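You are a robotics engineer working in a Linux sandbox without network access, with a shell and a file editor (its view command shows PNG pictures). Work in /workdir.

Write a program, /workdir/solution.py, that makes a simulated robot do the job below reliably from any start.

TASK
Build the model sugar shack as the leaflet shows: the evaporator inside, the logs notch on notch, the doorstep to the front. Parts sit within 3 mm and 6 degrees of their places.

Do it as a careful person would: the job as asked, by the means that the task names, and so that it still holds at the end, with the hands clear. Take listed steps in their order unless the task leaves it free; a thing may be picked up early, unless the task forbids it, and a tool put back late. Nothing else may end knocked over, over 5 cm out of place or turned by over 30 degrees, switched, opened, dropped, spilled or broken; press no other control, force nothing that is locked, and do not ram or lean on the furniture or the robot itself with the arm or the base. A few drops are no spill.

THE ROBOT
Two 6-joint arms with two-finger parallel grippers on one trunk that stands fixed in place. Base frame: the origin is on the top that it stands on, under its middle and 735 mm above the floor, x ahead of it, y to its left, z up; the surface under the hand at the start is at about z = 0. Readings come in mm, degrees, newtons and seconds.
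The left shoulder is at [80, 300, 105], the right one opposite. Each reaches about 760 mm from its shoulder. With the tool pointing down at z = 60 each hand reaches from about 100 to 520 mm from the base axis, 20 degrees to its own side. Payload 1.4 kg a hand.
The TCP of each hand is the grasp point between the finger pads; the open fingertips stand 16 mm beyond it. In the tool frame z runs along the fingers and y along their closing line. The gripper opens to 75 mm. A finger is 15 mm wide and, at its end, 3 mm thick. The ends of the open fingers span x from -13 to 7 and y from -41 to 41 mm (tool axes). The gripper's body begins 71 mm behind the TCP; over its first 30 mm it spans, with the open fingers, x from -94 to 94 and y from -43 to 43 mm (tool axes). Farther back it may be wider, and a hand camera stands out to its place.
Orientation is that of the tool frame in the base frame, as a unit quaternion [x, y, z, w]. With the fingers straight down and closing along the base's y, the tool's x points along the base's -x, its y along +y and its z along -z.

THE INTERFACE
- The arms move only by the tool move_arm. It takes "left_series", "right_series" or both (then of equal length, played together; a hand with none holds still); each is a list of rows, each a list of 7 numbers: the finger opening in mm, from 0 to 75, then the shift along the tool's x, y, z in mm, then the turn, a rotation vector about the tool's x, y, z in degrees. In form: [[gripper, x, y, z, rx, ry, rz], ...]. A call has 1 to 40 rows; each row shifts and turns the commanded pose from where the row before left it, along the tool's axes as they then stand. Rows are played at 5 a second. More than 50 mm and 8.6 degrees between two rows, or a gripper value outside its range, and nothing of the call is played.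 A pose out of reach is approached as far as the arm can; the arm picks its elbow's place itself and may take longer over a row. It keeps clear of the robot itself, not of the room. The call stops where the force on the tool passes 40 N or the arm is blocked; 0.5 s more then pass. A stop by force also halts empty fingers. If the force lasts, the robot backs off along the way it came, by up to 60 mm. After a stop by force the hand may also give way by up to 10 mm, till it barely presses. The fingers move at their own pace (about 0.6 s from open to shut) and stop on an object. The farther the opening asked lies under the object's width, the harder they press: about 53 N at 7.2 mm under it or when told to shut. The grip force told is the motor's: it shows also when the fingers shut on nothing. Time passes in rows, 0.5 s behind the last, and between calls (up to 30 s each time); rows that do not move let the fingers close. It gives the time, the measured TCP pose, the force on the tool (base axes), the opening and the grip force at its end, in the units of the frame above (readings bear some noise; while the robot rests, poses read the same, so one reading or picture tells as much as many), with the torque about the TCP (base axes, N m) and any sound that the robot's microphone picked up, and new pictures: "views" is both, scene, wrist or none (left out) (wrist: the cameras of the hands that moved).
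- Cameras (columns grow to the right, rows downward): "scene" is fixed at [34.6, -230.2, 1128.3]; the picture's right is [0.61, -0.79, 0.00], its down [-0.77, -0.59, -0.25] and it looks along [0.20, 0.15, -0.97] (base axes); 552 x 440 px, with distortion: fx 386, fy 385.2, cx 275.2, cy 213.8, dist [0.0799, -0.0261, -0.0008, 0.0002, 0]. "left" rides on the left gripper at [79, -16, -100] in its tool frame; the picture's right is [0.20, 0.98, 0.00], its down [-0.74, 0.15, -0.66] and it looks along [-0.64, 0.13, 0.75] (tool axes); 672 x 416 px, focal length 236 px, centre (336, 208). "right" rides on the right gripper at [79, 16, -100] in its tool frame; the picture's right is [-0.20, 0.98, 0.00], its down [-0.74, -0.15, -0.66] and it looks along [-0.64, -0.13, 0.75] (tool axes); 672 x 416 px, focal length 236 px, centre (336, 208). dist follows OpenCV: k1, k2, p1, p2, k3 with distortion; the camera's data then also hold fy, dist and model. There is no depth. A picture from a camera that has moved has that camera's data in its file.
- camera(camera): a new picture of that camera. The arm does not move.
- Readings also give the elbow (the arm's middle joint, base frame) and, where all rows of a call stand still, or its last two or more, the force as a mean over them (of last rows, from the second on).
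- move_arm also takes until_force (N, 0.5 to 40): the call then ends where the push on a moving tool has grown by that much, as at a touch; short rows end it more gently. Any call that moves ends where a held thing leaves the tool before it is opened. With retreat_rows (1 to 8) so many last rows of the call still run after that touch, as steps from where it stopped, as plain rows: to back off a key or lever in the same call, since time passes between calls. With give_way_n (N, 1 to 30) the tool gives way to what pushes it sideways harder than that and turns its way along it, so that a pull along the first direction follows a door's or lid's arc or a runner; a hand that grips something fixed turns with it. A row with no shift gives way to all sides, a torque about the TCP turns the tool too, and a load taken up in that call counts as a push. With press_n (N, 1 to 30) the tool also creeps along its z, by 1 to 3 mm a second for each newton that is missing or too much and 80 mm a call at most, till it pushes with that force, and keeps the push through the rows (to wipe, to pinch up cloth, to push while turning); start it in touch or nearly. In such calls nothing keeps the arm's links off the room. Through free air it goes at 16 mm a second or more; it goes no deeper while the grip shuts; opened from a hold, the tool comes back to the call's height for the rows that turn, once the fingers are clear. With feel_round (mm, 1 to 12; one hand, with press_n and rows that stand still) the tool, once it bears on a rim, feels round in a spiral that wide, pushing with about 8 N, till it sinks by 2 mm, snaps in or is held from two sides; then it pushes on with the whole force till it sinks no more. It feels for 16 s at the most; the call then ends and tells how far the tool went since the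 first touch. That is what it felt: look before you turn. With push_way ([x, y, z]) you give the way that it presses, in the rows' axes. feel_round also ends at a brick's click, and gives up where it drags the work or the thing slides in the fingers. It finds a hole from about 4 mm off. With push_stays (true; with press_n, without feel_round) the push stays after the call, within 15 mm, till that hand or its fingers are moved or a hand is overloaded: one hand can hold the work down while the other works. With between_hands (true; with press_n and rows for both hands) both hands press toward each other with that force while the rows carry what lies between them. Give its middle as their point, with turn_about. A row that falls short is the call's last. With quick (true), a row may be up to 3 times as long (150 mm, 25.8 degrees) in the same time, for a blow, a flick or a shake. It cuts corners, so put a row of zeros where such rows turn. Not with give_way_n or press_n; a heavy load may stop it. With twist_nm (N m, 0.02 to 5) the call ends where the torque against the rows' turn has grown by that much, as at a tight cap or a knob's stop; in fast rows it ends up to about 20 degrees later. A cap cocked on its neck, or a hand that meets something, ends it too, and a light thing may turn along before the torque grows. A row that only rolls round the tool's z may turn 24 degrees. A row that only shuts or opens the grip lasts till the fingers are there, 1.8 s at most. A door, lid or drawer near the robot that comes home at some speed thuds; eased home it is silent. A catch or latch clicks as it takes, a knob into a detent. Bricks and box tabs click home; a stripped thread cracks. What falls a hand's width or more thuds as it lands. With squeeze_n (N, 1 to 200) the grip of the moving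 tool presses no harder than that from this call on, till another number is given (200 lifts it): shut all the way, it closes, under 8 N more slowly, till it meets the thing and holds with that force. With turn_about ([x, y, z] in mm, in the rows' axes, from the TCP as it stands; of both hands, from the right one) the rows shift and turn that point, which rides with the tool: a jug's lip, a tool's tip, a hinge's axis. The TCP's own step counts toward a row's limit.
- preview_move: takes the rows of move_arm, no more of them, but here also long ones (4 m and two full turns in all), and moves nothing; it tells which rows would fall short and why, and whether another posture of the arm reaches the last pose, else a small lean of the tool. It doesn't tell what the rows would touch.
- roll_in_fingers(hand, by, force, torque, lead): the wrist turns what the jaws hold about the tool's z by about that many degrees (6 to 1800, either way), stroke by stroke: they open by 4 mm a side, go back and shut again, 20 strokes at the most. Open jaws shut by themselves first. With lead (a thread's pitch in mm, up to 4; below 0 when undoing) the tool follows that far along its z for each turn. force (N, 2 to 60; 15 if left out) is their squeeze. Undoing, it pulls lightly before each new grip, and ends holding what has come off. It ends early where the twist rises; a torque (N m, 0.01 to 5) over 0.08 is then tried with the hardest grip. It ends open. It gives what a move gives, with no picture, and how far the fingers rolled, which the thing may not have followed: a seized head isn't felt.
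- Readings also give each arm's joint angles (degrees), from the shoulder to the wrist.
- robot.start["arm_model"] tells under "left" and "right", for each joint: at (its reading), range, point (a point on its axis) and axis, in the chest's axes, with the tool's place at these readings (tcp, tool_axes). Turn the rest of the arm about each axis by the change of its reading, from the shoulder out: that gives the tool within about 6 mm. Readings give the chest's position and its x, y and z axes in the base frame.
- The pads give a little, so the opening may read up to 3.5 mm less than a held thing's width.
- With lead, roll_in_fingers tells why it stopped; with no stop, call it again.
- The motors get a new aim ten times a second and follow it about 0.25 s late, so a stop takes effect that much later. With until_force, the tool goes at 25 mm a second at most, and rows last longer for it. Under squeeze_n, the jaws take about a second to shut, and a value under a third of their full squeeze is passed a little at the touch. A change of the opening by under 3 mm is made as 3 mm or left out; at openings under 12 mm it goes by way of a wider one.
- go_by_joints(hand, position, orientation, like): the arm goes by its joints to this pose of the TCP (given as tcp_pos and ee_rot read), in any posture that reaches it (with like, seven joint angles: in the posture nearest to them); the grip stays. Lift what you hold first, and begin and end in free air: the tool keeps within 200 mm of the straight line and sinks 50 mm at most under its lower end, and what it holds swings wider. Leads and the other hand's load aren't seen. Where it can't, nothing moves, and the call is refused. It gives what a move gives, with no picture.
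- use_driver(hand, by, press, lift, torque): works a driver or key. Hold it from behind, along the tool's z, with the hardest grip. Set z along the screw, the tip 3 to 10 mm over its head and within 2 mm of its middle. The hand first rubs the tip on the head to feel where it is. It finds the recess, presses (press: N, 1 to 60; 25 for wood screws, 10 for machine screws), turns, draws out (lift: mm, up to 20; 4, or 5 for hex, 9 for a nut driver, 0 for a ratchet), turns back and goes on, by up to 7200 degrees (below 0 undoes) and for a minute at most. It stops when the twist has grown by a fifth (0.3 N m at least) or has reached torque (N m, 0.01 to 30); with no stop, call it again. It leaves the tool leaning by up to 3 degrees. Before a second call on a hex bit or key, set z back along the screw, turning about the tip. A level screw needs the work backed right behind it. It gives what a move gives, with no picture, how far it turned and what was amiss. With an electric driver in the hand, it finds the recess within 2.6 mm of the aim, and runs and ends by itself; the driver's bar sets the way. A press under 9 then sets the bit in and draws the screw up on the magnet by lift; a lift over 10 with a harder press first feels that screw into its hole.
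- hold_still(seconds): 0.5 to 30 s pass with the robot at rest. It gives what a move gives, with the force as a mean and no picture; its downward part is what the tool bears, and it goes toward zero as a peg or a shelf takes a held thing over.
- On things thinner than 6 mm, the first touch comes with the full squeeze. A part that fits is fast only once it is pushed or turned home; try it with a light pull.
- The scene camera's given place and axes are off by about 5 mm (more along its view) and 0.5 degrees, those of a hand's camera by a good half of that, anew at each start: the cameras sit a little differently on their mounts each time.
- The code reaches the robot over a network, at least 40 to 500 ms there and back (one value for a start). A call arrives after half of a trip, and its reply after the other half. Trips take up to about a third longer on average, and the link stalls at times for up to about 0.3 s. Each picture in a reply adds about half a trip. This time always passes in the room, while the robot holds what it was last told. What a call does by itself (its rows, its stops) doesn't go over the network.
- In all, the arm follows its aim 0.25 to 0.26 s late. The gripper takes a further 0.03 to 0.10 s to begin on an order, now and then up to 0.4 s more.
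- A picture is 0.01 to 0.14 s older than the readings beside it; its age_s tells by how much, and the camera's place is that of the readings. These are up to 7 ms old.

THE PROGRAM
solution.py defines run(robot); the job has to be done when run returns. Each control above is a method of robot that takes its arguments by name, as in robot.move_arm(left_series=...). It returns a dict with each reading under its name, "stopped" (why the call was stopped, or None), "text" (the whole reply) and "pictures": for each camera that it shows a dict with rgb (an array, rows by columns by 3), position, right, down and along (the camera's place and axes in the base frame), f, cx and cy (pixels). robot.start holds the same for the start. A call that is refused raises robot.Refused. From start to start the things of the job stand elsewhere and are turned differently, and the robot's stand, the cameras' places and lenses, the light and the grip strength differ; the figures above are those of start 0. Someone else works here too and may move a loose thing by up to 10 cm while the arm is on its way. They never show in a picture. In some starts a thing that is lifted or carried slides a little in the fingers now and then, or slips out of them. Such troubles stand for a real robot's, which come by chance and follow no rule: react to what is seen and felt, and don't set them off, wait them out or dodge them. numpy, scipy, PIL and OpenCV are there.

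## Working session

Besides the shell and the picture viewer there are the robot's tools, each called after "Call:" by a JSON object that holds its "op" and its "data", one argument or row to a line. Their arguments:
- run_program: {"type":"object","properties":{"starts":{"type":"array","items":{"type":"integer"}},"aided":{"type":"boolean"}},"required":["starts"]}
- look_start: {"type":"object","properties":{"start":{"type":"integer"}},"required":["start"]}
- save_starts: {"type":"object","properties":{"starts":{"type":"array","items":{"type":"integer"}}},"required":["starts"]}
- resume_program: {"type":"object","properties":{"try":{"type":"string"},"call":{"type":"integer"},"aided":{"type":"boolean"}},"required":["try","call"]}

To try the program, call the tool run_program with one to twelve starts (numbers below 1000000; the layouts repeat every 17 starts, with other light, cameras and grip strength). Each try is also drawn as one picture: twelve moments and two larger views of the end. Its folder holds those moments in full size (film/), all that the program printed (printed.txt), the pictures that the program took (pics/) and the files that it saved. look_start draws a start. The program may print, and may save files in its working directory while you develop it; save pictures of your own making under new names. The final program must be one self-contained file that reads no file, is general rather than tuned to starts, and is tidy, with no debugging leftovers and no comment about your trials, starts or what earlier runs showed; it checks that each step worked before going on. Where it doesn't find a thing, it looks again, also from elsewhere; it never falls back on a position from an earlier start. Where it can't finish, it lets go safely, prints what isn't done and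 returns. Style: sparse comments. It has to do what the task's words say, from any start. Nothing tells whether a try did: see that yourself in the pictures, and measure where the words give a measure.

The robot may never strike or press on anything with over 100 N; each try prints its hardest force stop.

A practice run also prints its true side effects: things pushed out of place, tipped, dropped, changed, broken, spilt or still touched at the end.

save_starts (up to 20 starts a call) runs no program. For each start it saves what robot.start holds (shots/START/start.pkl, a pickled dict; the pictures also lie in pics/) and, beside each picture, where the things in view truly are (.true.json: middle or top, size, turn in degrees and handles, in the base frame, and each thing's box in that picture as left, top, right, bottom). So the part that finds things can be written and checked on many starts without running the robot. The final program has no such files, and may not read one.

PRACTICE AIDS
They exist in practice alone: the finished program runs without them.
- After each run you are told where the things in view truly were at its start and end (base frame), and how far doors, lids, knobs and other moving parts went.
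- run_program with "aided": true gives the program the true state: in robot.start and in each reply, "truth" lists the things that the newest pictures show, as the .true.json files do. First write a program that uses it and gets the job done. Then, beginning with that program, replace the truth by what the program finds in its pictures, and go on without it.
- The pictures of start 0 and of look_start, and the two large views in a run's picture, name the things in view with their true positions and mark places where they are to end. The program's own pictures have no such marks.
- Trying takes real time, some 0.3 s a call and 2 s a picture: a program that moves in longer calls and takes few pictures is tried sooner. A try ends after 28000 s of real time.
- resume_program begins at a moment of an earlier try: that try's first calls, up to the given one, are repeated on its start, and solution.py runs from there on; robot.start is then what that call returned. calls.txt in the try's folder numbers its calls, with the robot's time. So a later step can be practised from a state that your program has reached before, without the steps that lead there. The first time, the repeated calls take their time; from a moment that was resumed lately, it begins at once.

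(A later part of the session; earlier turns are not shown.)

```bash
cd /workdir; cat src/h_job.py
```

```text
# ---------------------------------------------------------------- the job

SPOTS = np.array([(x, y, 15) for x in range(0, 701, 30) for y in range(-690, 691, 30)
                  if 60 < np.hypot(x - 60, abs(y) - 300) < 660], float)
UNSEEN = Shape([(np.vstack([box((530, 900), 700, (0, 1)), box((680, 900), 700, (280, 281))]), 'any'),
                (box((-300, 900), 900, (0, 150)), 'any')])
RETRIES = np.array([0, 0, 1, -1, 1j, -1j]) * 1.2  # offsets along and across the line of sight


class Builder:
    def __init__(self, robot):
        self.robot, self.scene, self.steps = robot, Scene(robot), leaflet_steps()
        self.arms, self.rng = self.scene.arms, self.scene.rng
        self.hints, self.tried = [np.array([300, 0, 0])], None

    @property
    def base(self):
        return self.scene.all_of(BASE)[0]

    def other(self, arm):
        return self.arms[self.arms[0] is arm]

    def obstacles(self, arm, but=None, unseen=()):
        """What the arm has to keep clear of while the other one is parked."""
        other = self.other(arm)
        bodies = [(STAND_ZONE, SAME), *unseen, *other.link_bodies(LINK_ZONES, other.parking)]
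        return Obstacles(bodies + self.scene.bodies([but]))

    def move(self, arm, goal, unseen=()):
        other = self.other(arm)
        bodies = [(STAND_ZONE, SAME), *unseen, *other.link_bodies(LINK_ZONES), *other.hand_bodies()]
        path = find_path(arm, goal, Obstacles(bodies + self.scene.bodies([arm.held])), self.rng)
        if path is None:
            raise Trouble(f'the {arm.side} arm finds no free way')
        arm.travel(path)

    def park(self, arm, unseen=()):
        if not arm.parked():
            self.move(arm, arm.parking, unseen)

    def go(self, arm, goal, opening=None, unseen=()):
        self.park(self.other(arm), unseen)
        opening = arm.opening if arm.held or opening is None else opening
        if opening < arm.opening:
            arm.grip(opening)
        self.move(arm, goal, unseen)
        if opening > arm.opening:
            arm.grip(opening)

    def look(self, arm, kinds=(), focus=()):
        view = self.scene.observe(arm.picture(), arm.camera, kinds, focus)
        if arm.held:
            self.scene.follow_held(view, arm)
        return view

    def look_afresh(self, arm, focus):
        """A look that does not trust the joints' readings, which a touch falsifies."""
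        arm.tool.loosen(spread((.4, .4, 1.3), .15, level_axes(arm.tool.placed())))
        self.look(arm, focus=focus)

    def begin(self):
        pictures = self.robot.start['pictures']
        for arm in self.arms:
            self.scene.calibrate(arm, pictures[arm.side])
        self.scene.observe(pictures['scene'], self.scene.overhead, [LEAFLET])
        for arm in self.arms:
            self.scene.observe(pictures[arm.side], arm.camera, KINDS)
            arm.travel([arm.q - (0, 20, 0, 0, 0, 0)])

    def search(self, kinds, arms, unseen=()):
        """Look over the table from above, and again from other places, till these kinds are complete."""
        for attempt in range(4):
            need = np.ones(len(SPOTS))
            for arm in arms:
                postures, sights = viewpoints(arm, SPOTS, self.rng, 180)
                clear = arm.clearance(postures, self.obstacles(arm, arm.held, unseen), 75) > 20
                for _ in range(12):
                    missing = set(kinds) & set(self.scene.missing())
                    if not missing and arm.pictures >= 4:
                        break
                    hints = self.hints + [thing.placed()[:3, 3] for kind in missing for thing in self.scene.loose(kind)
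                                          if thing.evidence < 2 or thing.doubted]
                    near = np.exp(-(np.linalg.norm(SPOTS[:, None] - hints, axis=2).min(1) / 110) ** 2)
                    gains = clear * (np.minimum(sights, need) @ ((SPOTS[:, 1] * arm.sign > -100) + 8 * near))
                    best = (gains / (250 + np.linalg.norm(postures - arm.q, axis=1))).argmax()
                    if gains[best] < 22 and arm.pictures >= 4:
                        break
                    clear[best] = False
                    try:
                        self.go(arm, postures[best], 75, unseen)
                    except Trouble:
                        continue
                    self.look(arm, missing)
                    need = np.maximum(need - sights[best], 0)
            missing = set(kinds) & set(self.scene.missing())
            if not missing:
                break
            if attempt:
                self.scene.upset |= missing
        self.scene.drop_surplus()

    def free_spots(self, thing, attitudes):
        """A pose for a thing on bare table between the arms, in each of these attitudes."""
        others, kind = Obstacles([(STAND_ZONE, SAME)] + self.scene.bodies([thing])), thing.kind
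        for attitude in attitudes:
            for x, y, yaw in self.rng.uniform((120, -330, 0), (480, 330, 360), (20, 3)):
                T = pose((x, y, 0)) @ turn(Z, yaw) @ attitude
                if others.clearance(carry(T, kind.skin)[None], 0, 32, table=False)[0] > (31 if kind.notch else 21):
                    yield T
                    break

    def inspect(self, log):
        """Look at a log from its sides till it is clear how far it has rolled."""
        notches = np.array([-1, 1]) * log.kind.notch
        for _ in range(4):
            if log not in self.scene.things or log.doubted or not log.roll_unsure():
                break
            level, chances, options = log.local @ turn(X, -roll_of(log.local)), log.roll_chances(), []
            for arm in self.arms:
                postures, sights = viewpoints(arm, carry(level, notches[:, None] * X), self.rng, 45)
                eyes, gains = (inv(level) @ arm.forward(postures) @ arm.camera.local)[:, :3, 3], 0
                for x, sight in zip(notches, sights.T):
                    outlines = notch_outline(eyes, x)
                    scatter = abs(outlines - (outlines @ chances)[:, None]) @ chances
                    gains += (sight > 0) * scatter / (.25 + np.linalg.norm(eyes - x * X, axis=1) / 500) ** 2
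                best = np.argsort(-gains)[:40]
                best = best[arm.clearance(postures[best], self.obstacles(arm), 75) > 20][:3]
                options += [(gains[k] * (1 if arm.parked() else 2), arm, postures[k]) for k in best]
            for _, arm, posture in sorted(options, key=lambda option: -option[0]):
                with suppress(Trouble):
                    self.go(arm, posture, 75)
                    self.look(arm)
                    break
        log.disturbed = False

    def plan(self, step):
        """A grip that brings a part to its place, or else to a spot on the table from where it is better taken."""
        kind, base, obstacles = step.kind, self.base.placed(), cache(self.obstacles)
        things = [thing for thing in self.scene.loose(kind) if not thing.doubted]
        things = [thing for thing in things if thing.perched] or things
        things = [step.thing] if step.thing in self.scene.things and not step.thing.doubted else things
        if not things:
            raise Trouble(f'no {kind.name} is to be found')

        def site(poses, thing, taking=False, away=0 * Z):
            return Site(self.arms, kind, [(T, thing) for T in poses], taking, obstacles, away)

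        def detour(start, attitudes, onward, limit):
            """The best grip to a spot in one of the attitudes; onward(spot, limit) tells what the rest costs."""
            found = None
            for spot in self.free_spots(thing, attitudes):
                second = onward(spot, limit)
                first = second and best_grip(start, site(spot @ kind.symmetries, thing), 2 * (limit - second.cost), 100)
                if first:
                    found, limit = first, second.cost + .5 * first.cost - .2
                    found.spot = spot
            return found

        def to_seat(spot, limit):
            return best_grip(site([spot], thing, True), seat, limit, 150)

        def stand_up(T, limit, count=3):
            leaning = [kind.leaning(T, share) for share in (.75, .5, .25)] * count
            return detour(site([T], thing, True), leaning, lambda spot, _: Fit(cost=10 * (1 - spot[2, 2])), limit)

        away, only = base[:3, :3] @ step.away, things[0] if len(things) == 1 else None
        seat = site(base @ step.seat @ kind.symmetries, only, away=away)
        start = Site(self.arms, kind, [(thing.placed(), thing) for thing in things], True, obstacles,
                     away * (things[0].parent is not None))
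        best = best_grip(start, seat, np.inf, 2000)
        if best and best.cost < 2.2 + 3 * step.stopovers:
            return best
        thing = best.thing if best else things[self.rng.integers(len(things))]
        T, count, limit = thing.placed(), 25 if best else 60, best.cost - 1 if best else 12
        start, roll = start if only else site([T], thing, True), abs(roll_of(T)) - 35
        if kind.notch and roll > 0:
            better = detour(start, [kind.rests[0] @ turn(X, roll)] * count, lambda *_: Fit(cost=roll / 20), limit)
        elif kind.notch or T[2, 2] > .5:
            better = detour(start, [kind.rests[0]] * count, to_seat, limit)
        else:
            better = stand_up(T, limit, 50) or detour(start, [kind.laid(pose(axes=T[:3, :3]))] * 30, stand_up, limit)
        if not better and not best:
            Zone.dared = min(Zone.dared + 4, 8)
            raise Trouble(f'no hand can bring the {kind.name} to its place')
        return better or best

    def take(self, grip, away):
        arm, thing, kind = grip.arm, grip.thing, grip.thing.kind

        def tool(height):
            return shifted(thing.placed() @ grip.pick, height * way.way)

        self.tried = arm, thing.placed() @ grip.pick
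        for attempt in range(4):
            way = access(arm, kind, thing.placed(), grip.pick, grip.span + TAKING, self.obstacles(arm, thing), away)
            if not way.room or attempt == 3:
                raise Trouble(f'the {kind.name} does not lie as planned')
            if attempt and arm.miss(tool(way.rise)) < 15:
                break
            self.go(arm, arm.inverse(tool(way.rise)), way.opening)
            view = self.look(arm, focus=[thing])
            if thing.seen_in is not view:
                thing.doubted = True
                raise Trouble(f'the {kind.name} is not where it was')
            if thing.parent is None and thing.roll_unsure():
                raise Trouble(f'the {kind.name} may have rolled')
        if abs(arm.opening - way.opening) > 2:
            arm.grip(way.opening)
        arm.settle(tool(way.rise), 2.5, 3)
        arm.follow(tool, way.rise, 2)
        arm.settle(tool(0), 1.3, 4)
        arm.grip(grip.width - 10)
        if not -4.5 < arm.width - grip.width < 2:
            arm.grip(way.opening)
            arm.follow(tool, 0, way.rise)
            thing.doubted = True
            raise Trouble(f'the fingers missed the {kind.name}')
        self.scene.hold(arm, thing, grip)
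        start = arm.tool.placed()
        arm.follow(lambda height: shifted(start, way_in(height, away)), 0, way.lift)
        self.look(arm)

    def put(self, arm, step, frame):
        """Lower the held part into its seat on a frame (None for the table) and let it go."""
        thing, kind, holders = arm.held, arm.held.kind, list({holder.thing: 0 for holder in step.holders})
        away, aside = frame.placed()[:3, :3] @ step.away if frame else step.away, 0 * Z

        def place(height):
            seat = blend(step.seat, step.target(), np.clip(height - step.depth + 4, 0, 2) / 2)
            return shifted((frame.placed() if frame else SAME) @ seat, way_in(height, away) + aside)

        def tool(height):
            return place(height) @ S @ inv(thing.local)

        for attempt in range(4):
            grasp, obstacles = inv(thing.local), self.obstacles(arm, thing)
            tools = place(0) @ kind.symmetries @ grasp
            costs = reach_costs(arm, tools) + attempt * abs(arm.chain.inverse(tools) - arm.q).max(1) / 200
            ways = [(access(arm, kind, place(0) @ S, grasp, arm.held_width + LEAVING, obstacles, away), S, cost)
                    for S, cost in zip(kind.symmetries, costs) if cost < np.inf]
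            way, S, _ = min(ways, key=lambda way: way[0].cost + way[2], default=(None, None, None))
            if not way or not way.room or attempt == 3:
                raise Trouble(f'the {kind.name} cannot be put down as it is held')
            if attempt and arm.miss(tool(way.lift)) < 15:
                break
            self.tried = arm, tool(0)
            self.go(arm, arm.inverse(tool(way.lift)))
            self.look(arm, focus=holders)
            if frame and frame.doubted:
                raise Trouble('the base is not where it was')
        arm.settle(tool(way.lift), 2, 3)
        gate = step.depth + 3
        arm.follow(tool, way.lift, gate + 3)
        sight = arm.camera.placed()[:2, 2] @ (1, 1j)
        for offset in RETRIES * sight / abs(sight):
            aside = np.array([offset.real, offset.imag, 0])
            if frame:
                self.look_afresh(arm, holders)
                arm.settle(tool(gate + 1.5), .8, 2, thing)
                arm.settle(tool(gate), .45, 6, thing)
            self.lower(arm, tool, gate, 0 if frame else -carry(step.seat, kind.shape.corners)[:, 2].min())
            if frame:
                self.look_afresh(arm, holders)
            seated = not frame or arm.above(tool(0)) < step.depth / 2
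            for holder in holders:
                holder.loosen(on_table(holder.placed(), .5, .3))
            if seated:
                break
            arm.follow(tool, step.depth, gate + 3)
        else:
            arm.follow(tool, gate + 3, way.lift)
            raise Trouble(f'the {kind.name} does not go into its place')
        arm.relax()
        arm.grip(way.opening)
        self.scene.release(arm, frame, step.seat @ S)
        start = arm.tool.placed()
        arm.follow(lambda height: shifted(start, height * way.way), 0, way.rise)
        return self.look(arm, focus=holders)

    def lower(self, arm, tool, start, end):
        """Let the held part down in short steps, till it is there or held up."""
        for goal in np.r_[np.arange(start - 2, end + .5, -2), end, end - .7]:
            for _ in range(2):
                arm.nudge(arm.inverse(tool(goal)))
                if arm.above(tool(0)) < goal + 2.8:
                    break
            else:
                break

    def set_down(self, arm):
        """Put what the hand holds on the table."""
        thing, kind, obstacles = arm.held, arm.held.kind, self.obstacles(arm, arm.held)
        grasp, openings = inv(thing.local), arm.held_width + LEAVING
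        attitudes = [kind.rests[0]] * 120 + [kind.laid(pose(axes=thing.placed()[:3, :3]))] * 40
        spots = np.array([spot @ S for spot in self.free_spots(thing, attitudes) for S in kind.symmetries])
        costs = reach_costs(arm, spots @ grasp) + np.linalg.norm((spots - thing.placed())[:, :3, 3], axis=1) / 400
        nearest = [k for k in np.argsort(costs)[:25] if costs[k] < np.inf]
        costs = [costs[k] + access(arm, kind, spots[k], grasp, openings, obstacles).cost for k in nearest]
        if min(costs, default=np.inf) == np.inf:
            raise Trouble(f'there is no room to set the {kind.name} down')
        self.put(arm, Step(kind, spots[nearest[np.argmin(costs)]]), None)

    def seat(self, arm, step):
        """Put the held part in its place; True if it sits there, be it after slipping out just above it."""
        thing = step.thing
        try:
            return self.scene.check_seat(self.put(arm, step, self.base), thing, True)
        except Trouble:
            now = thing.seen_from(self.base)[0]
            if not arm.has_dropped() or np.linalg.norm((now - step.seat)[:2, 3]) > 20:
                raise
        self.scene.release(arm, self.base, min(step.seat @ step.kind.symmetries, key=lambda T: gap(T, now)[1]))
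        self.hints = [thing.placed()[:3, 3] * (1, 1, 0)]
        arm.rise(20)
        return self.scene.check_seat(self.look(arm), thing, False)

    def build(self, step):
        """One attempt at a step; True once its part is seated."""
        arm, spot = next((arm for arm in self.arms if arm.held), None), None
        if arm is None:
            for thing in self.scene.loose(step.kind):
                self.inspect(thing)
            grip = self.plan(step)
            arm, spot = grip.arm, grip.spot
            self.take(grip, self.base.placed()[:3, :3] @ step.away * (grip.thing.parent is not None))
        step.thing = arm.held
        if spot is None:
            return self.seat(arm, step)
        self.put(arm, Step(step.kind, spot), None)
        step.stopovers += spot[2, 2] > .9999
        return False

    def recover(self, again):
        """After trouble: get clear, find what is amiss, and set down a part that keeps making trouble."""
        if self.tried:
            self.tried[0].shunned.append(self.tried[1])
            self.scene.disturb_around(self.tried[1][:3, 3])
        self.tried = None
        for arm in self.arms:
            if arm.has_dropped():
                thing, arm.held = arm.held, None
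                self.hints = [thing.placed()[:3, 3] * (1, 1, 0)]
                self.scene.lose(thing)
            if arm.clearance(arm.q[None], self.obstacles(arm, arm.held), arm.width)[0] < 6:
                arm.rise(25)
        missing = self.scene.missing()
        if missing:
            self.search(missing, sorted(self.arms, key=lambda arm: (bool(arm.held), arm.parked())))
        for arm in self.arms:
            if arm.held and again:
                self.set_down(arm)

    def complete(self, step):
        troubles = Zone.dared = 0
        for arm in self.arms:
            arm.shunned.clear()
        for attempt in range(14):
            try:
                if troubles:
                    self.recover(troubles % 2 == 0)
                if self.build(step):
                    return True
            except (Trouble, self.robot.Refused) as trouble:
                print(trouble)
                troubles += 1
        return False

    def let_go(self, arm):
        """As a last resort, lower the held part where it is till something bears it."""
        start, height = arm.tool.placed(), carry(arm.held.placed(), arm.held.kind.shape.corners)[:, 2].min()
        with suppress(Trouble, self.robot.Refused):
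            self.lower(arm, lambda by: shifted(start, by * Z), 0, -height)
        arm.held = None
        with suppress(Trouble, self.robot.Refused):
            arm.grip(arm.width + 12)
            arm.travel([arm.inverse(start)])

    def withdraw(self):
        """Set down what is held and take the hands away."""
        for arm in self.arms:
            for attempt in range(3):
                try:
                    if attempt:
                        self.recover(False)
                    if arm.held:
                        self.set_down(arm)
                    self.park(arm)
                    break
                except (Trouble, self.robot.Refused) as trouble:
                    print(trouble)
            if arm.held:
                self.let_go(arm)

    def run(self):
        self.begin()
        self.search(KINDS, self.arms[::-1], [(UNSEEN, SAME)])
        self.scene.start_work()
        left = list(itertools.dropwhile(self.complete, self.steps))
        self.withdraw()
        print('Not in place: ' + ', '.join(step.kind.name for step in left) if left else 'The sugar shack is built.')


def run(robot):
    Builder(robot).run()
```

```bash
cd /workdir; cat src/g_scene.py src/f_plan.py
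```

```text
# ---------------------------------------------------------------- what is where

def level_axes(T):
    """The table's axes, in the frame T."""
    return pose(axes=T[:3, :3].T)


def on_table(T, mm, degrees):
    """Covariance of a pose that is only free to slide and turn on the table."""
    return spread((mm, mm, .15), (.2, .2, degrees), level_axes(T))


def overlap(kind, T, other, U):
    near = np.linalg.norm(T[:3, 3] - U[:3, 3]) < kind.shape.size + other.shape.size
    return near and min(a.hull.distance(carry(V, b.middle + .7 * (b.skin[::3] - b.middle))).min()
                        for a, b, V in ((kind, other, inv(T) @ U), (other, kind, inv(U) @ T))) < -1


class Thing(Frame):
    """A part that has been seen: on the table, in a hand or on the base."""

    def __init__(self, belief, kind):
        super().__init__(belief, None, SAME, WANDER)
        self.kind, self.evidence, self.closest, self.doubted, self.seen_in = kind, 0, 0, False, None
        self.seat, self.in_hand, self.perched = None, None, False
        self.disturb()

    def lay(self, T, mm=50, degrees=20, perched=False):
        """Have it lie at about T: on the table, or perched on other things."""
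        self.parent, self.local, self.perched = None, T if perched else self.kind.laid(T), perched
        self.loosen(on_table(self.local, mm, degrees) + perched * spread(2.5, 2.5), 0)
        self.disturb()

    def credit(self, view, fit):
        self.evidence = min(max(self.evidence, 0) + min(.8 * fit.share + fit.count / 200, 2), 5)
        self.closest, self.doubted, self.seen_in = max(self.closest, fit.area), False, view

    def disturb(self):
        self.roll_odds, self.disturbed = 2.5 * (ROLLS == 0), True

    def roll_chances(self):
        chances = np.exp(self.roll_odds - self.roll_odds.max())
        return chances / chances.sum()

    def roll_unsure(self):
        near = abs((ROLLS - roll_of(self.local) + 90) % 180 - 90) < 12
        return self.kind.notch and self.disturbed and self.roll_chances() @ near < .93

    def weigh_roll(self, odds):
        """Take in evidence of how a log has rolled; returns the turn to the likeliest roll."""
        self.roll_odds = self.roll_odds + odds
        change = turn(X, ROLLS[self.roll_odds.argmax()] - roll_of(self.local))
        self.local = self.local @ change
        self.belief.renew(self, adjoint(inv(change)) @ np.eye(len(self.belief.P))[self.slot], 0)
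        return change


class Scene:
    def __init__(self, robot):
        self.robot, self.belief, self.rng = robot, Belief(), np.random.default_rng(1)
        self.arms = [Arm(robot, side, self.belief) for side in ('left', 'right')]
        self.overhead = Frame(self.belief, None, camera_pose(robot.start['pictures']['scene']), spread((5, 5, 8), .6))
        self.things, self.table_colours, self.outlines = [], {}, {}
        self.upset, self.under_way = set(), False

    def all_of(self, kind):
        return sorted((thing for thing in self.things if thing.kind is kind), key=lambda thing: -thing.evidence)

    def loose(self, kind):
        return [thing for thing in self.all_of(kind) if thing.parent is None]

    def missing(self):
        return [kind for kind in KINDS
                if sum(thing.evidence >= 2 and not thing.doubted for thing in self.all_of(kind)) < kind.count]

    def group(self, thing):
        """The thing and what is built on it."""
        return [thing] + [other for other in self.things if other.parent is thing]

    def house(self, kind):
        return [thing for thing in self.loose(kind) if len(self.group(thing)) > 1]

    def parts(self, thing):
        return [(member.kind, SAME if member is thing else member.local) for member in self.group(thing)]

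    def forget(self, thing):
        if len(self.group(thing)) == 1:
            self.things.remove(thing)
            self.belief.remove(thing)

    def bodies(self, but=()):
        return [(thing.kind.shape, thing.placed()) for thing in self.things if thing not in but]

    def in_the_way(self, kind, T, but=()):
        return [thing for thing in self.things if thing not in but and overlap(kind, T, thing.kind, thing.placed())]

    def view(self, picture, camera):
        view = View(picture, camera, *self.table_colours.get(camera, ()))
        self.table_colours[camera] = [view.table_colour]
        return view

    def hand_outline(self, arm):
        width = round(arm.held_width if arm.held else arm.width)
        if width not in self.outlines:
            self.outlines[width] = finger_outline(width)
        return [(shape, inv(arm.camera.local)) for shape in self.outlines[width]]

    def hiders(self, view, but=()):
        """All else that may be in a picture, in its camera's frame."""
        bodies, own = [(STAND, SAME)] + self.bodies(but), []
        for arm in self.arms:
            if arm.camera is view.camera:
                bodies += arm.link_bodies(LINKS[:1])
                own = self.hand_outline(arm)
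            else:
                bodies += arm.link_bodies(LINKS) + arm.hand_bodies()
        back = inv(view.camera.placed())
        return own + [(shape, back @ T) for shape, T in bodies]

    def calibrate(self, arm, picture):
        """Learn from the fingers how the camera sits on the hand."""
        (fingers, T), roots = self.hand_outline(arm)
        view = self.view(picture, arm.camera)
        fit = view.fit([(fingers, SAME)], T, self.belief.doubt(arm.tool.seen_from(arm.camera)[1]), [roots], 3)
        if fit and fit.match > .4:
            self.absorb(view, arm.tool, fit, spread(.15, .08))

    def absorb(self, view, frame, fit, noise):
        """Take a fit in as a measurement; False if it is too far from what is believed."""
        T, J = frame.seen_from(view.camera)
        softer = np.linalg.inv(np.eye(6) + fit.information @ noise)
        pull = softer @ (fit.pull + fit.information @ pose_twist(inv(T) @ fit.frame))
        information = softer @ fit.information + 1e-9 * np.eye(6)
        surprise = pull @ np.linalg.solve(information + information @ self.belief.doubt(J) @ information, pull)
        if surprise < 70:
            self.belief.update(J, information, pull)
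        return surprise < 70

    def learn(self, view, thing, fit):
        points = fit.edges['points']
        depth, span = np.median(points[:, 2]), np.linalg.norm(points.std(0)) * 3 + 5
        rough = thing.kind is LEAFLET or thing.evidence < 1 and (fit.match < SURE or fit.share < .5)
        pixel = depth / view.focal[0] * (6 if rough else 1)
        noise = spread(np.array([.25, .25, .25 + .5 * depth / span]) * pixel, np.degrees(.5 * pixel / span),
                       inv(fit.frame) @ pose(points.mean(0)))
        if self.absorb(view, thing, fit, noise):
            return True
        thing.loosen(on_table(thing.placed(), 3, 3))
        return self.absorb(view, thing, fit, noise)

    def confirm(self, view, thing, fit):
        if self.learn(view, thing, fit):
            thing.credit(view, fit)

    def match(self, view, thing, extra=spread(.5, .4)):
        """Fit a thing to the picture from where it is believed to be."""
        T, J = thing.seen_from(view.camera)
        return view.match(self.parts(thing), T, self.belief.doubt(J) + extra, self.hiders(view, self.group(thing)))

    def rematch(self, view, parts, T, hiders, extra=0):
        """The best fit of something on the table from a rough pose, or from one that looks nearly the same."""
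        kind, camera = parts[0][0], view.camera.placed()

        def loosely(T):
            doubt = self.belief.doubt(adjoint(inv(T)) @ view.camera.jacobian()) + extra
            return view.match(parts, T, doubt + on_table(camera @ T, 3 + kind.shape.size / 40, 8), hiders)

        fit = loosely(T)
        if fit is None or fit.match < .6 or fit.match > .97 and kind.count > 1:
            return fit
        others = [loosely(fit.frame @ change) for change in kind.lookalikes]
        return max([fit] + [other for other in others if other and other.score > 1.02 * fit.score
                            and other.count > .8 * fit.count], key=lambda fit: fit.score)

    def match_perched(self, view, kind, T, hiders):
        """Fit a log that seems to lie on the table at T as resting on the things under it, if there are any."""
        camera, things = view.camera.placed(), Obstacles(self.bodies())
        along, heights, lift = np.linspace(-1, 1, 40) * (kind.notch + 20), np.arange(40), 13
        sight = (camera - T)[:3, 3] / (camera - T)[2, 3]
        for _ in range(2):
            axis = carry(T, along[:, None] * X) + lift * sight
            columns = (axis * (1, 1, 0))[:, None] + heights[:, None] * Z
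            filled = things.clearance(columns.reshape(-1, 1, 3), 0, 1, table=False) < 1
            tops = (filled.reshape(len(along), -1) * heights).max(1)
            slopes = (tops[20:] - tops[:20, None]) / (along[20:] - along[:20, None])
            lifts = tops[20:] - slopes * along[20:]
            lift, slope = lifts.max(), slopes.flat[lifts.argmax()]
        T = pose(T[:3, 3] + lift * sight) @ aligned(T[:3, 0], T[:3, 0] + slope * Z) @ pose(axes=T[:3, :3])
        return self.rematch(view, [(kind, SAME)], inv(camera) @ T, hiders, spread(2, 2)) if lift > 4 else None

    def rolled(self, view, thing, fit):
        """Judge how far a log has rolled, and fit it again if that is news."""
        hiders = self.hiders(view, [thing])
        change = thing.weigh_roll(view.roll_odds(thing.kind, fit.frame, hiders))
        if gap(SAME, change)[1] < 3:
            return fit
        T = fit.frame @ change
        return view.match(self.parts(thing), T, self.belief.doubt(thing.seen_from(view.camera)[1]), hiders) or fit

    def measure_house(self, view, base, whole):
        """Measure the base and each part on it by itself, starting from the fit of the whole."""
        group = self.group(base)
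        bodies, hiders = [(kind.shape, whole.frame @ T) for kind, T in self.parts(base)], self.hiders(view, group)
        for i, thing in enumerate(group):
            prior = self.belief.doubt(thing.seen_from(base)[1]) + spread(.5, .3)
            others = view.near([bodies[i]], bodies[:i] + bodies[i + 1:] + hiders)
            fit = view.fit([(thing.kind.shape, SAME)], bodies[i][1], prior, others, 3)
            if fit and fit.match > .72 and fit.count > 20 and self.learn(view, thing, fit):
                thing.seen_in, thing.doubted = view, False
        base.credit(view, whole)

    def track(self, view, thing, closely):
        """Follow a known thing in a picture, and come to doubt it if it is not there."""
        fit, group, kind = self.match(view, thing), self.group(thing), thing.kind
        if fit is None:
            return None
        if len(group) > 1 and fit.match > .66:
            return self.measure_house(view, thing, fit)
        if fit.share > .4 and (closely or fit.match < SURE):
            other = self.rematch(view, self.parts(thing), fit.frame, self.hiders(view, group))
            margin = 1.03 if fit.area > .5 * thing.closest else 1.25
            if (other and other.match > LIKELY - .1 * bool(kind.notch) and other.score > margin * fit.score
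                    and other.count > .8 * fit.count):
                T, (distance, angle) = view.camera.placed() @ other.frame, gap(other.frame, fit.frame)
                if distance + kind.shape.size / 100 * angle > 2 and not self.in_the_way(kind, T, group):
                    thing.lay(T, perched=thing.perched)
                    fit = other
        if kind.notch and fit.match > .62:
            fit = self.rolled(view, thing, fit)
        if fit.match > LIKELY:
            self.confirm(view, thing, fit)
        elif fit.share > .5 and fit.area > 120 and fit.match < .65:
            thing.evidence -= 1 if fit.colour > -.3 else 2.5
            thing.doubted = True
        return fit

    def sightings(self, view, kind, hiders):
        """Good fits of a kind in what the hiders leave of the picture, and whether it is perched in them."""
        uncovered, back = 1 - cv2.dilate(view.covered(hiders), np.ones((3, 3))), inv(view.camera.placed())
        parts = self.parts(*self.house(kind)) if self.house(kind) else [(kind, SAME)]
        for rest in kind.rests if kind in self.upset or kind.notch and self.under_way else kind.rests[:1]:
            free = uncovered.copy()
            for T in view.guesses(kind, rest, free, self.rng):
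                fit = flat = self.rematch(view, parts, back @ T, hiders)
                if kind.notch and kind in self.upset:
                    fit = self.match_perched(view, kind, T, hiders)
                    fit = fit if fit and (not flat or fit.merit > flat.merit) else flat
                if fit and fit.match > LIKELY - .06 * (len(parts) > 1) and fit.count > (25 if fit.share > .5 else 150):
                    free[view.covered([(kind.shape, fit.frame)]) > 0] = 0
                    yield kind, fit, fit is not flat

    def discover(self, view, kinds, shaky):
        """Look for things in what the sure ones leave of the picture. Shaky ones yield to what fits better."""
        camera = view.camera.placed()
        hiders = self.hiders(view, [part for thing in shaky for part in self.group(thing)])
        found = [sighting for kind in kinds for sighting in self.sightings(view, kind, hiders)]
        for kind, fit, perched in sorted(found, key=lambda sighting: -sighting[1].merit):
            T, house = camera @ fit.frame if perched else kind.laid(camera @ fit.frame), self.house(kind)
            rivals = house + self.in_the_way(kind, T, self.group(*house) if house else ())
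            if all(thing in shaky and shaky[thing].merit + .04 * fit.count < fit.merit for thing in rivals):
                thing = next((rival for rival in rivals if rival.kind is kind), None) or Thing(self.belief, kind)
                for rival in set(rivals) - {thing}:
                    self.forget(rival)
                self.things += [thing] * (thing not in self.things)
                shaky.pop(thing, None)
                thing.lay(T, perched=perched)
                self.confirm(view, thing, fit)
                if kind.notch:
                    self.rolled(view, thing, fit)

    def observe(self, picture, camera, kinds=(), focus=()):
        """Follow the known things in a picture, and look for new ones of the given kinds and for those amiss."""
        view, shaky = self.view(picture, camera), {}
        for kind in KINDS:
            for thing in self.loose(kind):
                fit = self.track(view, thing, thing in focus or bool(kinds) and kind.count == 1)
                if fit and fit.match < SURE and fit.share > .5:
                    shaky[thing] = fit
        kinds = [kind for kind in KINDS if kind in kinds or any(thing.doubted for thing in self.loose(kind))]
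        if kinds:
            self.discover(view, kinds, shaky)
        for thing in list(self.things):
            if thing.evidence < 0 or thing.doubted and thing.kind not in self.missing():
                self.forget(thing)
        return view

    def drop_surplus(self):
        for kind in set(KINDS) - set(self.missing()):
            self.upset.discard(kind)
            for thing in self.all_of(kind)[kind.count:]:
                if thing.evidence < 2:
                    self.forget(thing)

    def start_work(self):
        """What has been found so far lies as it was laid out."""
        self.under_way = True
        for thing in self.things:
            thing.roll_odds, thing.disturbed = thing.roll_odds + 3 * (ROLLS == 0), False

    def disturb_around(self, place):
        for thing in self.things:
            if thing.parent is None and np.linalg.norm(thing.local[:2, 3] - place[:2]) < 170:
                thing.disturb()

    def hold(self, arm, thing, grip):
        """The pads have closed on a thing, which has come to lie flat between them."""
        axes, play = inv(grip.grasp), .25 + (grip.span - grip.width) / 5
        thing.local = thing.local @ grip.pick @ axes
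        thing.attach(arm.tool, spread((play, 3, play), (3, play, 3), grip.grasp))
        thing.constrain(arm.tool, axes, spread((50, .25, 50), (.4, 90, .4), grip.grasp))
        arm.held, arm.held_width, thing.in_hand = thing, grip.width, None

    def best_of(self, view, thing, freedoms, margin):
        """Fit a thing with ever more freedom, as long as that explains the picture clearly better."""
        best = self.match(view, thing, spread(.3, .3))
        for freedom in freedoms:
            fit = None if best and best.match > .96 else self.match(view, thing, freedom)
            if fit and (best is None or fit.score > margin * best.score and fit.count > .8 * best.count):
                best = fit
        return best

    def follow_held(self, view, arm):
        """Learn how a thing lies in the fingers, at first and whenever it has slid."""
        thing = arm.held
        slide = spread((1.5, .1, 1.5), (.15, 3, .15), inv(thing.local))
        slide += spread((0, 0, 4), 0, level_axes(thing.placed()))
        fit = self.best_of(view, thing, [slide, 9 * slide], 1.1)
        if fit is None or fit.match < .6:
            return
        if thing.in_hand is not None:
            change = pose_twist(inv(thing.in_hand) @ fit.frame)
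            if change @ fit.information @ change < .2 * fit.count * fit.score:
                return
        if thing.in_hand is not None or gap(fit.frame, thing.seen_from(view.camera)[0])[0] > 3:
            thing.loosen(slide)
        self.learn(view, thing, fit)
        thing.in_hand = fit.frame

    def release(self, arm, frame, seat):
        thing, arm.held = arm.held, None
        if frame:
            thing.parent, thing.local, thing.seat = frame, seat, seat
            thing.loosen(spread((.8, .8, .4), (.5, .5, .8), level_axes(seat)), 0)
        else:
            thing.lay(thing.placed(), 2, 3)

    def lose(self, thing):
        """A thing has fallen, and may lie any way up."""
        self.upset.add(thing.kind)
        self.forget(thing)

    def check_seat(self, view, thing, felt):
        """Measure a part on the base; False if it lies off its seat. One that was felt to go in need not show."""
        astray = spread(3, 4, pose(thing.kind.middle))
        fit = self.best_of(view, thing, [astray, 6 * astray], 1.35)
        if fit is None or fit.match < .7:
            if not felt or fit and fit.match < .6 and fit.share > .4 and fit.colour < 0:
                self.lose(thing)
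                raise Trouble(f'the {thing.kind.name} has left its place')
            return True
        T = inv(thing.parent.seen_from(view.camera)[0]) @ fit.frame
        ends = thing.kind.middle + np.ptp(thing.kind.shape.corners, axis=0) * np.r_[np.eye(3), -np.eye(3)] * .35
        seated = np.linalg.norm(carry(T, ends) - carry(thing.seat, ends), axis=1).max() < 3.3
        if not seated:
            thing.loosen(astray)
            self.learn(view, thing, fit)
        return seated
# ---------------------------------------------------------------- planning moves

def postures_along(path):
    lines = []
    for a, b in zip(path, path[1:]):
        lines.append(np.linspace(a, b, 2 + int(np.linalg.norm((b - a) * (9, 9, 7, 5, 4, 2)) / 16)))
    return np.vstack(lines)


def find_path(arm, goal, obstacles, rng):
    """Joint angles to pass on the way to the goal, as low and direct as keeps a margin; None if there is no way."""
    start = arm.q
    load = carry(arm.held.local, arm.held.kind.skin) if arm.held else np.zeros((0, 3))
    opening = arm.width if arm.held else max(arm.width, arm.opening)
    ends = np.array([start, goal])
    end_rooms, end_places = arm.clearance(ends, obstacles, opening, load), arm.forward(ends)[:, :3, 3]

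    def free(path, margin):
        q = postures_along(path)
        if arm.chain.leeway(q).min() < min(1, arm.chain.leeway(start) - .1):
            return False
        away = np.linalg.norm(arm.forward(q)[:, None, :3, 3] - end_places, axis=2)
        need = np.minimum((end_rooms - 1.5 + margin / 130 * away).min(1), margin)
        return all((arm.clearance(q[k::4], obstacles, opening, load, margin + 1) >= need[k::4]).all()
                   for k in range(min(4, len(q))))

    def raised(q, degrees):
        return q + degrees * np.array([0, -1, -.15, 0, 0, 0])

    def lifted(q, by):
        up = arm.inverse(shifted(arm.forward(q), by))
        return up if arm.chain.leeway(up) > 2 else raised(q, by[2] / 7)

    def exits(q):
        near = np.array([lifted(q, by) for by in rng.uniform((-60, -60, 0), (60, 60, 70), (60, 3))])
        near = near[np.argsort(-arm.clearance(near, obstacles, opening, load, 30))]
        return [posture for posture in near[:25] if free([q, posture], 6)][:6] or [q]

    def direct():
        yield []
        for low, high in ((25, 0), (40, 4), (50, 10), (60, 18), (60, 30)):
            a, b = lifted(start, low * Z), lifted(goal, low * Z)
            yield from ([a, b], [a, raised((a + b) / 2, high + 4), b], [a, raised(a, high + 4), raised(b, high + 4), b])

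    def roundabout():
        for a, b in 2 * list(itertools.product(exits(start), exits(goal))):
            middle = raised((a + b) / 2, rng.uniform(0, 40)) + rng.normal(0, 1, 6) * (15, 10, 20, 20, 15, 15)
            yield [a, middle, b]

    for margin, options in ((19, direct), (14, direct), (14, roundabout), (10, direct), (10, roundabout), (6, direct),
                            (6, roundabout), (4, roundabout)):
        for via in options():
            if free([start] + via + [goal], margin):
                return via + [goal]
    return None


def viewpoints(arm, spots, rng, height):
    """Random postures with the hand above this height, and how well the camera sees each spot from them."""
    q = rng.uniform((-115, -50, 45, 20, 35, -112), (115, 40, 135, 82, 145, 112), (30000, 6))
    T = arm.forward(q)
    camera = T @ arm.camera.local
    lowest = carry(T, arm.hand_points(75)[::25])[..., 2].min(1)
    good = (arm.chain.leeway(q) > 5) & (lowest > height) & (lowest < height + 130) & (camera[:, 2, 2] < -.6)
    q, camera = q[good][:1500], camera[good][:1500]
    rays = spots - camera[:, None, :3, 3]
    x, y, z = np.moveaxis(rays @ camera[:, :3, :3], 2, 0)
    beside_hand = (y < -.12 * z) | (abs(x + .1 * arm.sign * z) > .55 * z + .6 * y)
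    in_view = (abs(x) < 1.25 * z) & (abs(y) < .76 * z) & beside_hand
    distance = np.linalg.norm(rays, axis=2)
    return q, in_view * np.minimum((rays[..., 2] / distance) ** 2 * ((height + 150) / distance) ** 2, .7)


TAKING, LEAVING = np.array([20, 15, 11]), np.array([18, 11, 6])  # how much wider than a part the fingers may stand
SPARE = 1.5  # degrees that a plan keeps from the joints' limits, beyond what carrying it out needs
HEIGHTS = np.array([0, 5, 10, 16, 22, 29, 36, 44, 53, 63, 75, 90])


def way_out(tools):
    """The direction nearest to straight up in which open fingers slide off a part."""
    up = Z - tools[..., :3, 1] * tools[..., 2:3, 1]
    return up / (np.linalg.norm(up, axis=-1, keepdims=True) + 1e-9)


def way_in(heights, away):
    """Offsets of a carried part from its place: straight up, then aside as well."""
    return np.multiply.outer(heights, Z) + np.multiply.outer(np.clip(np.subtract(heights, 14) * .7, 0, 10), away)


def reach_costs(arm, tools, spare=0):
    """How awkward each tool pose is for the arm and its camera (inf if it is out of reach, with degrees to spare)."""
    costs = np.full(len(tools), np.inf)
    down = np.flatnonzero(tools[:, 2, 2] < -.15)
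    tools = tools[down]
    leeway = arm.chain.leeway(arm.inverse(np.array([tools, shifted(tools, 25 * way_out(tools))]))).min(0)
    cost = np.arccos(-tools[:, 2, 2].clip(-1, 1)) ** 2 + 3 * abs(tools[:, 2, 1]) + 1.5 * np.maximum(1 - leeway / 14, 0)
    cost += np.maximum(.55 + tools[:, 2, :3] @ arm.camera.local[:3, 2], 0) + 2 * (abs(tools[:, 2, 1]) > .72)
    for T in arm.shunned:
        cost += np.exp(-np.linalg.norm((tools - T) * (2, 2, 2, .05), axis=(1, 2)) ** 2)
    costs[down] = np.where(leeway > 2 + spare, cost, np.inf)
    return costs


def free_height(rooms, clear, leeway):
    """Index of the first height from which the arm can travel freely, and the least room up to there."""
    ample = rooms * (clear & (np.minimum.accumulate(leeway) > 1.3) & (HEIGHTS > 20))
    first = np.argmax(ample > min(8.5, ample.max() - .5))
    return first, min(rooms[:first + 1].min(), ample[first] - 2.5)


def access(arm, kind, T, grasp, openings, obstacles, away=0 * Z, spare=0):
    """How a hand gets to and from a part at T, empty and laden, with the most room."""
    tool, best = T @ grasp, Fit(room=0, cost=np.inf)
    if arm.clearance(arm.inverse(tool[None]), obstacles, openings[-1], most=2)[0] <= 0:
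        return best
    tools = np.tile(tool, (len(HEIGHTS), 1, 1))
    laden = shifted(tools, way_in(HEIGHTS, away))
    q = arm.inverse(laden)
    lifted_clear = obstacles.clearance(carry(laden @ inv(grasp), kind.skin), 0, 10) > 8.5
    lift, most = free_height(arm.clearance(q, obstacles, openings[-1] - 6, most=10), lifted_clear,
                             arm.chain.leeway(q) - spare)
    if most <= 0:
        return best

    def beside(poses, opening):
        points = carry(inv(T) @ poses, arm.hand_points(opening)).reshape(-1, 3)
        return (kind.shape.distance(points).reshape(len(poses), -1) - arm.padding).min(1)

    up, along = way_out(tool), np.cross(way_out(tool), tool[:3, 1])
    for way in up, -tool[:3, 2], .8 * up + .6 * along, .8 * up - .6 * along:
        empty = shifted(tools, HEIGHTS[:, None] * way)
        q, off_part = arm.inverse(empty), beside(empty, 0) > 4
        for opening in np.minimum(openings, 75):
            gaps = beside(empty, opening)
            rise, room = free_height(np.minimum(arm.clearance(q, obstacles, opening, most=10), gaps), off_part,
                                     arm.chain.leeway(q) - spare)
            room = min(room, most)
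            if room > best.room + .2:
                best = Fit(room=room, cost=2 * max(1 - room / 6, 0) ** 2 + 2 * max(1.5 - room, 0), opening=opening,
                           way=way, rise=HEIGHTS[rise], lift=HEIGHTS[lift])
            if room > min(gaps.min() - .1, 6):
                break
        if best.room > min(3, most - .2):
            break
    return best


class Site:
    """What each grip costs each arm at one end of a carry. The room round a grip is checked only when asked.

    The places are (pose, the thing that lies there or None), and obstacles(arm, thing) tells what else is near."""

    def __init__(self, arms, kind, places, taking, obstacles, away=0 * Z):
        self.arms, self.kind, self.places, self.taking = arms, kind, places, taking
        self.obstacles, self.away, self.known = obstacles, away, {}
        self.grasps = kind.picks if taking else kind.grasps
        self.costs = np.array([np.concatenate([reach_costs(arm, T @ self.grasps, SPARE) + kind.costs / 2
                                               for arm in arms]) for T, _ in places])
        self.unchecked = np.ones(self.costs.shape, bool)
        self.least, self.open = self.costs.min(0), self.unchecked[0].copy()

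    def option(self, k):
        a, g = divmod(k, len(self.grasps))
        return self.arms[a], g, self.costs[:, k].argmin()

    def check(self, k):
        arm, g, i = self.option(k)
        (T, thing), grip = self.places[i], self.kind.grips[g]
        openings = grip.span + TAKING if self.taking else grip.width + LEAVING
        key = arm, thing, openings[0], np.int32(np.rint(T @ self.grasps[g] * (50, 50, 50, 2))).tobytes()
            obstacles = self.obstacles(arm, thing)
            self.known[key] = access(arm, self.kind, T, self.grasps[g], openings, obstacles, self.away, SPARE).cost
        self.costs[i, k] += self.known[key]
        self.unchecked[i, k] = False
        i = self.costs[:, k].argmin()
        self.least[k], self.open[k] = self.costs[i, k], self.unchecked[i, k]


def best_grip(start, end, limit, effort):
    """A cheap grip under the limit that serves at both sites, or None. It grows less choosy as it goes on."""
    known = len(start.known) + len(end.known)
    while True:
        spent, costs = len(start.known) + len(end.known) - known, start.least + end.least
        ranks = np.where(costs < limit, costs + (.05 + spent / 400) * (1. * start.open + end.open), np.inf)
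        k = ranks.argmin()
        if ranks[k] == np.inf or spent > effort:
            return None
        if not start.open[k] and not end.open[k]:
            arm, g, i = start.option(k)
            return Fit(**{**vars(start.kind.grips[g]), 'cost': costs[k]}, arm=arm, thing=start.places[i][1], spot=None)
        max([site for site in (end, start) if site.open[k]], key=lambda site: len(site.known)).check(k)
```

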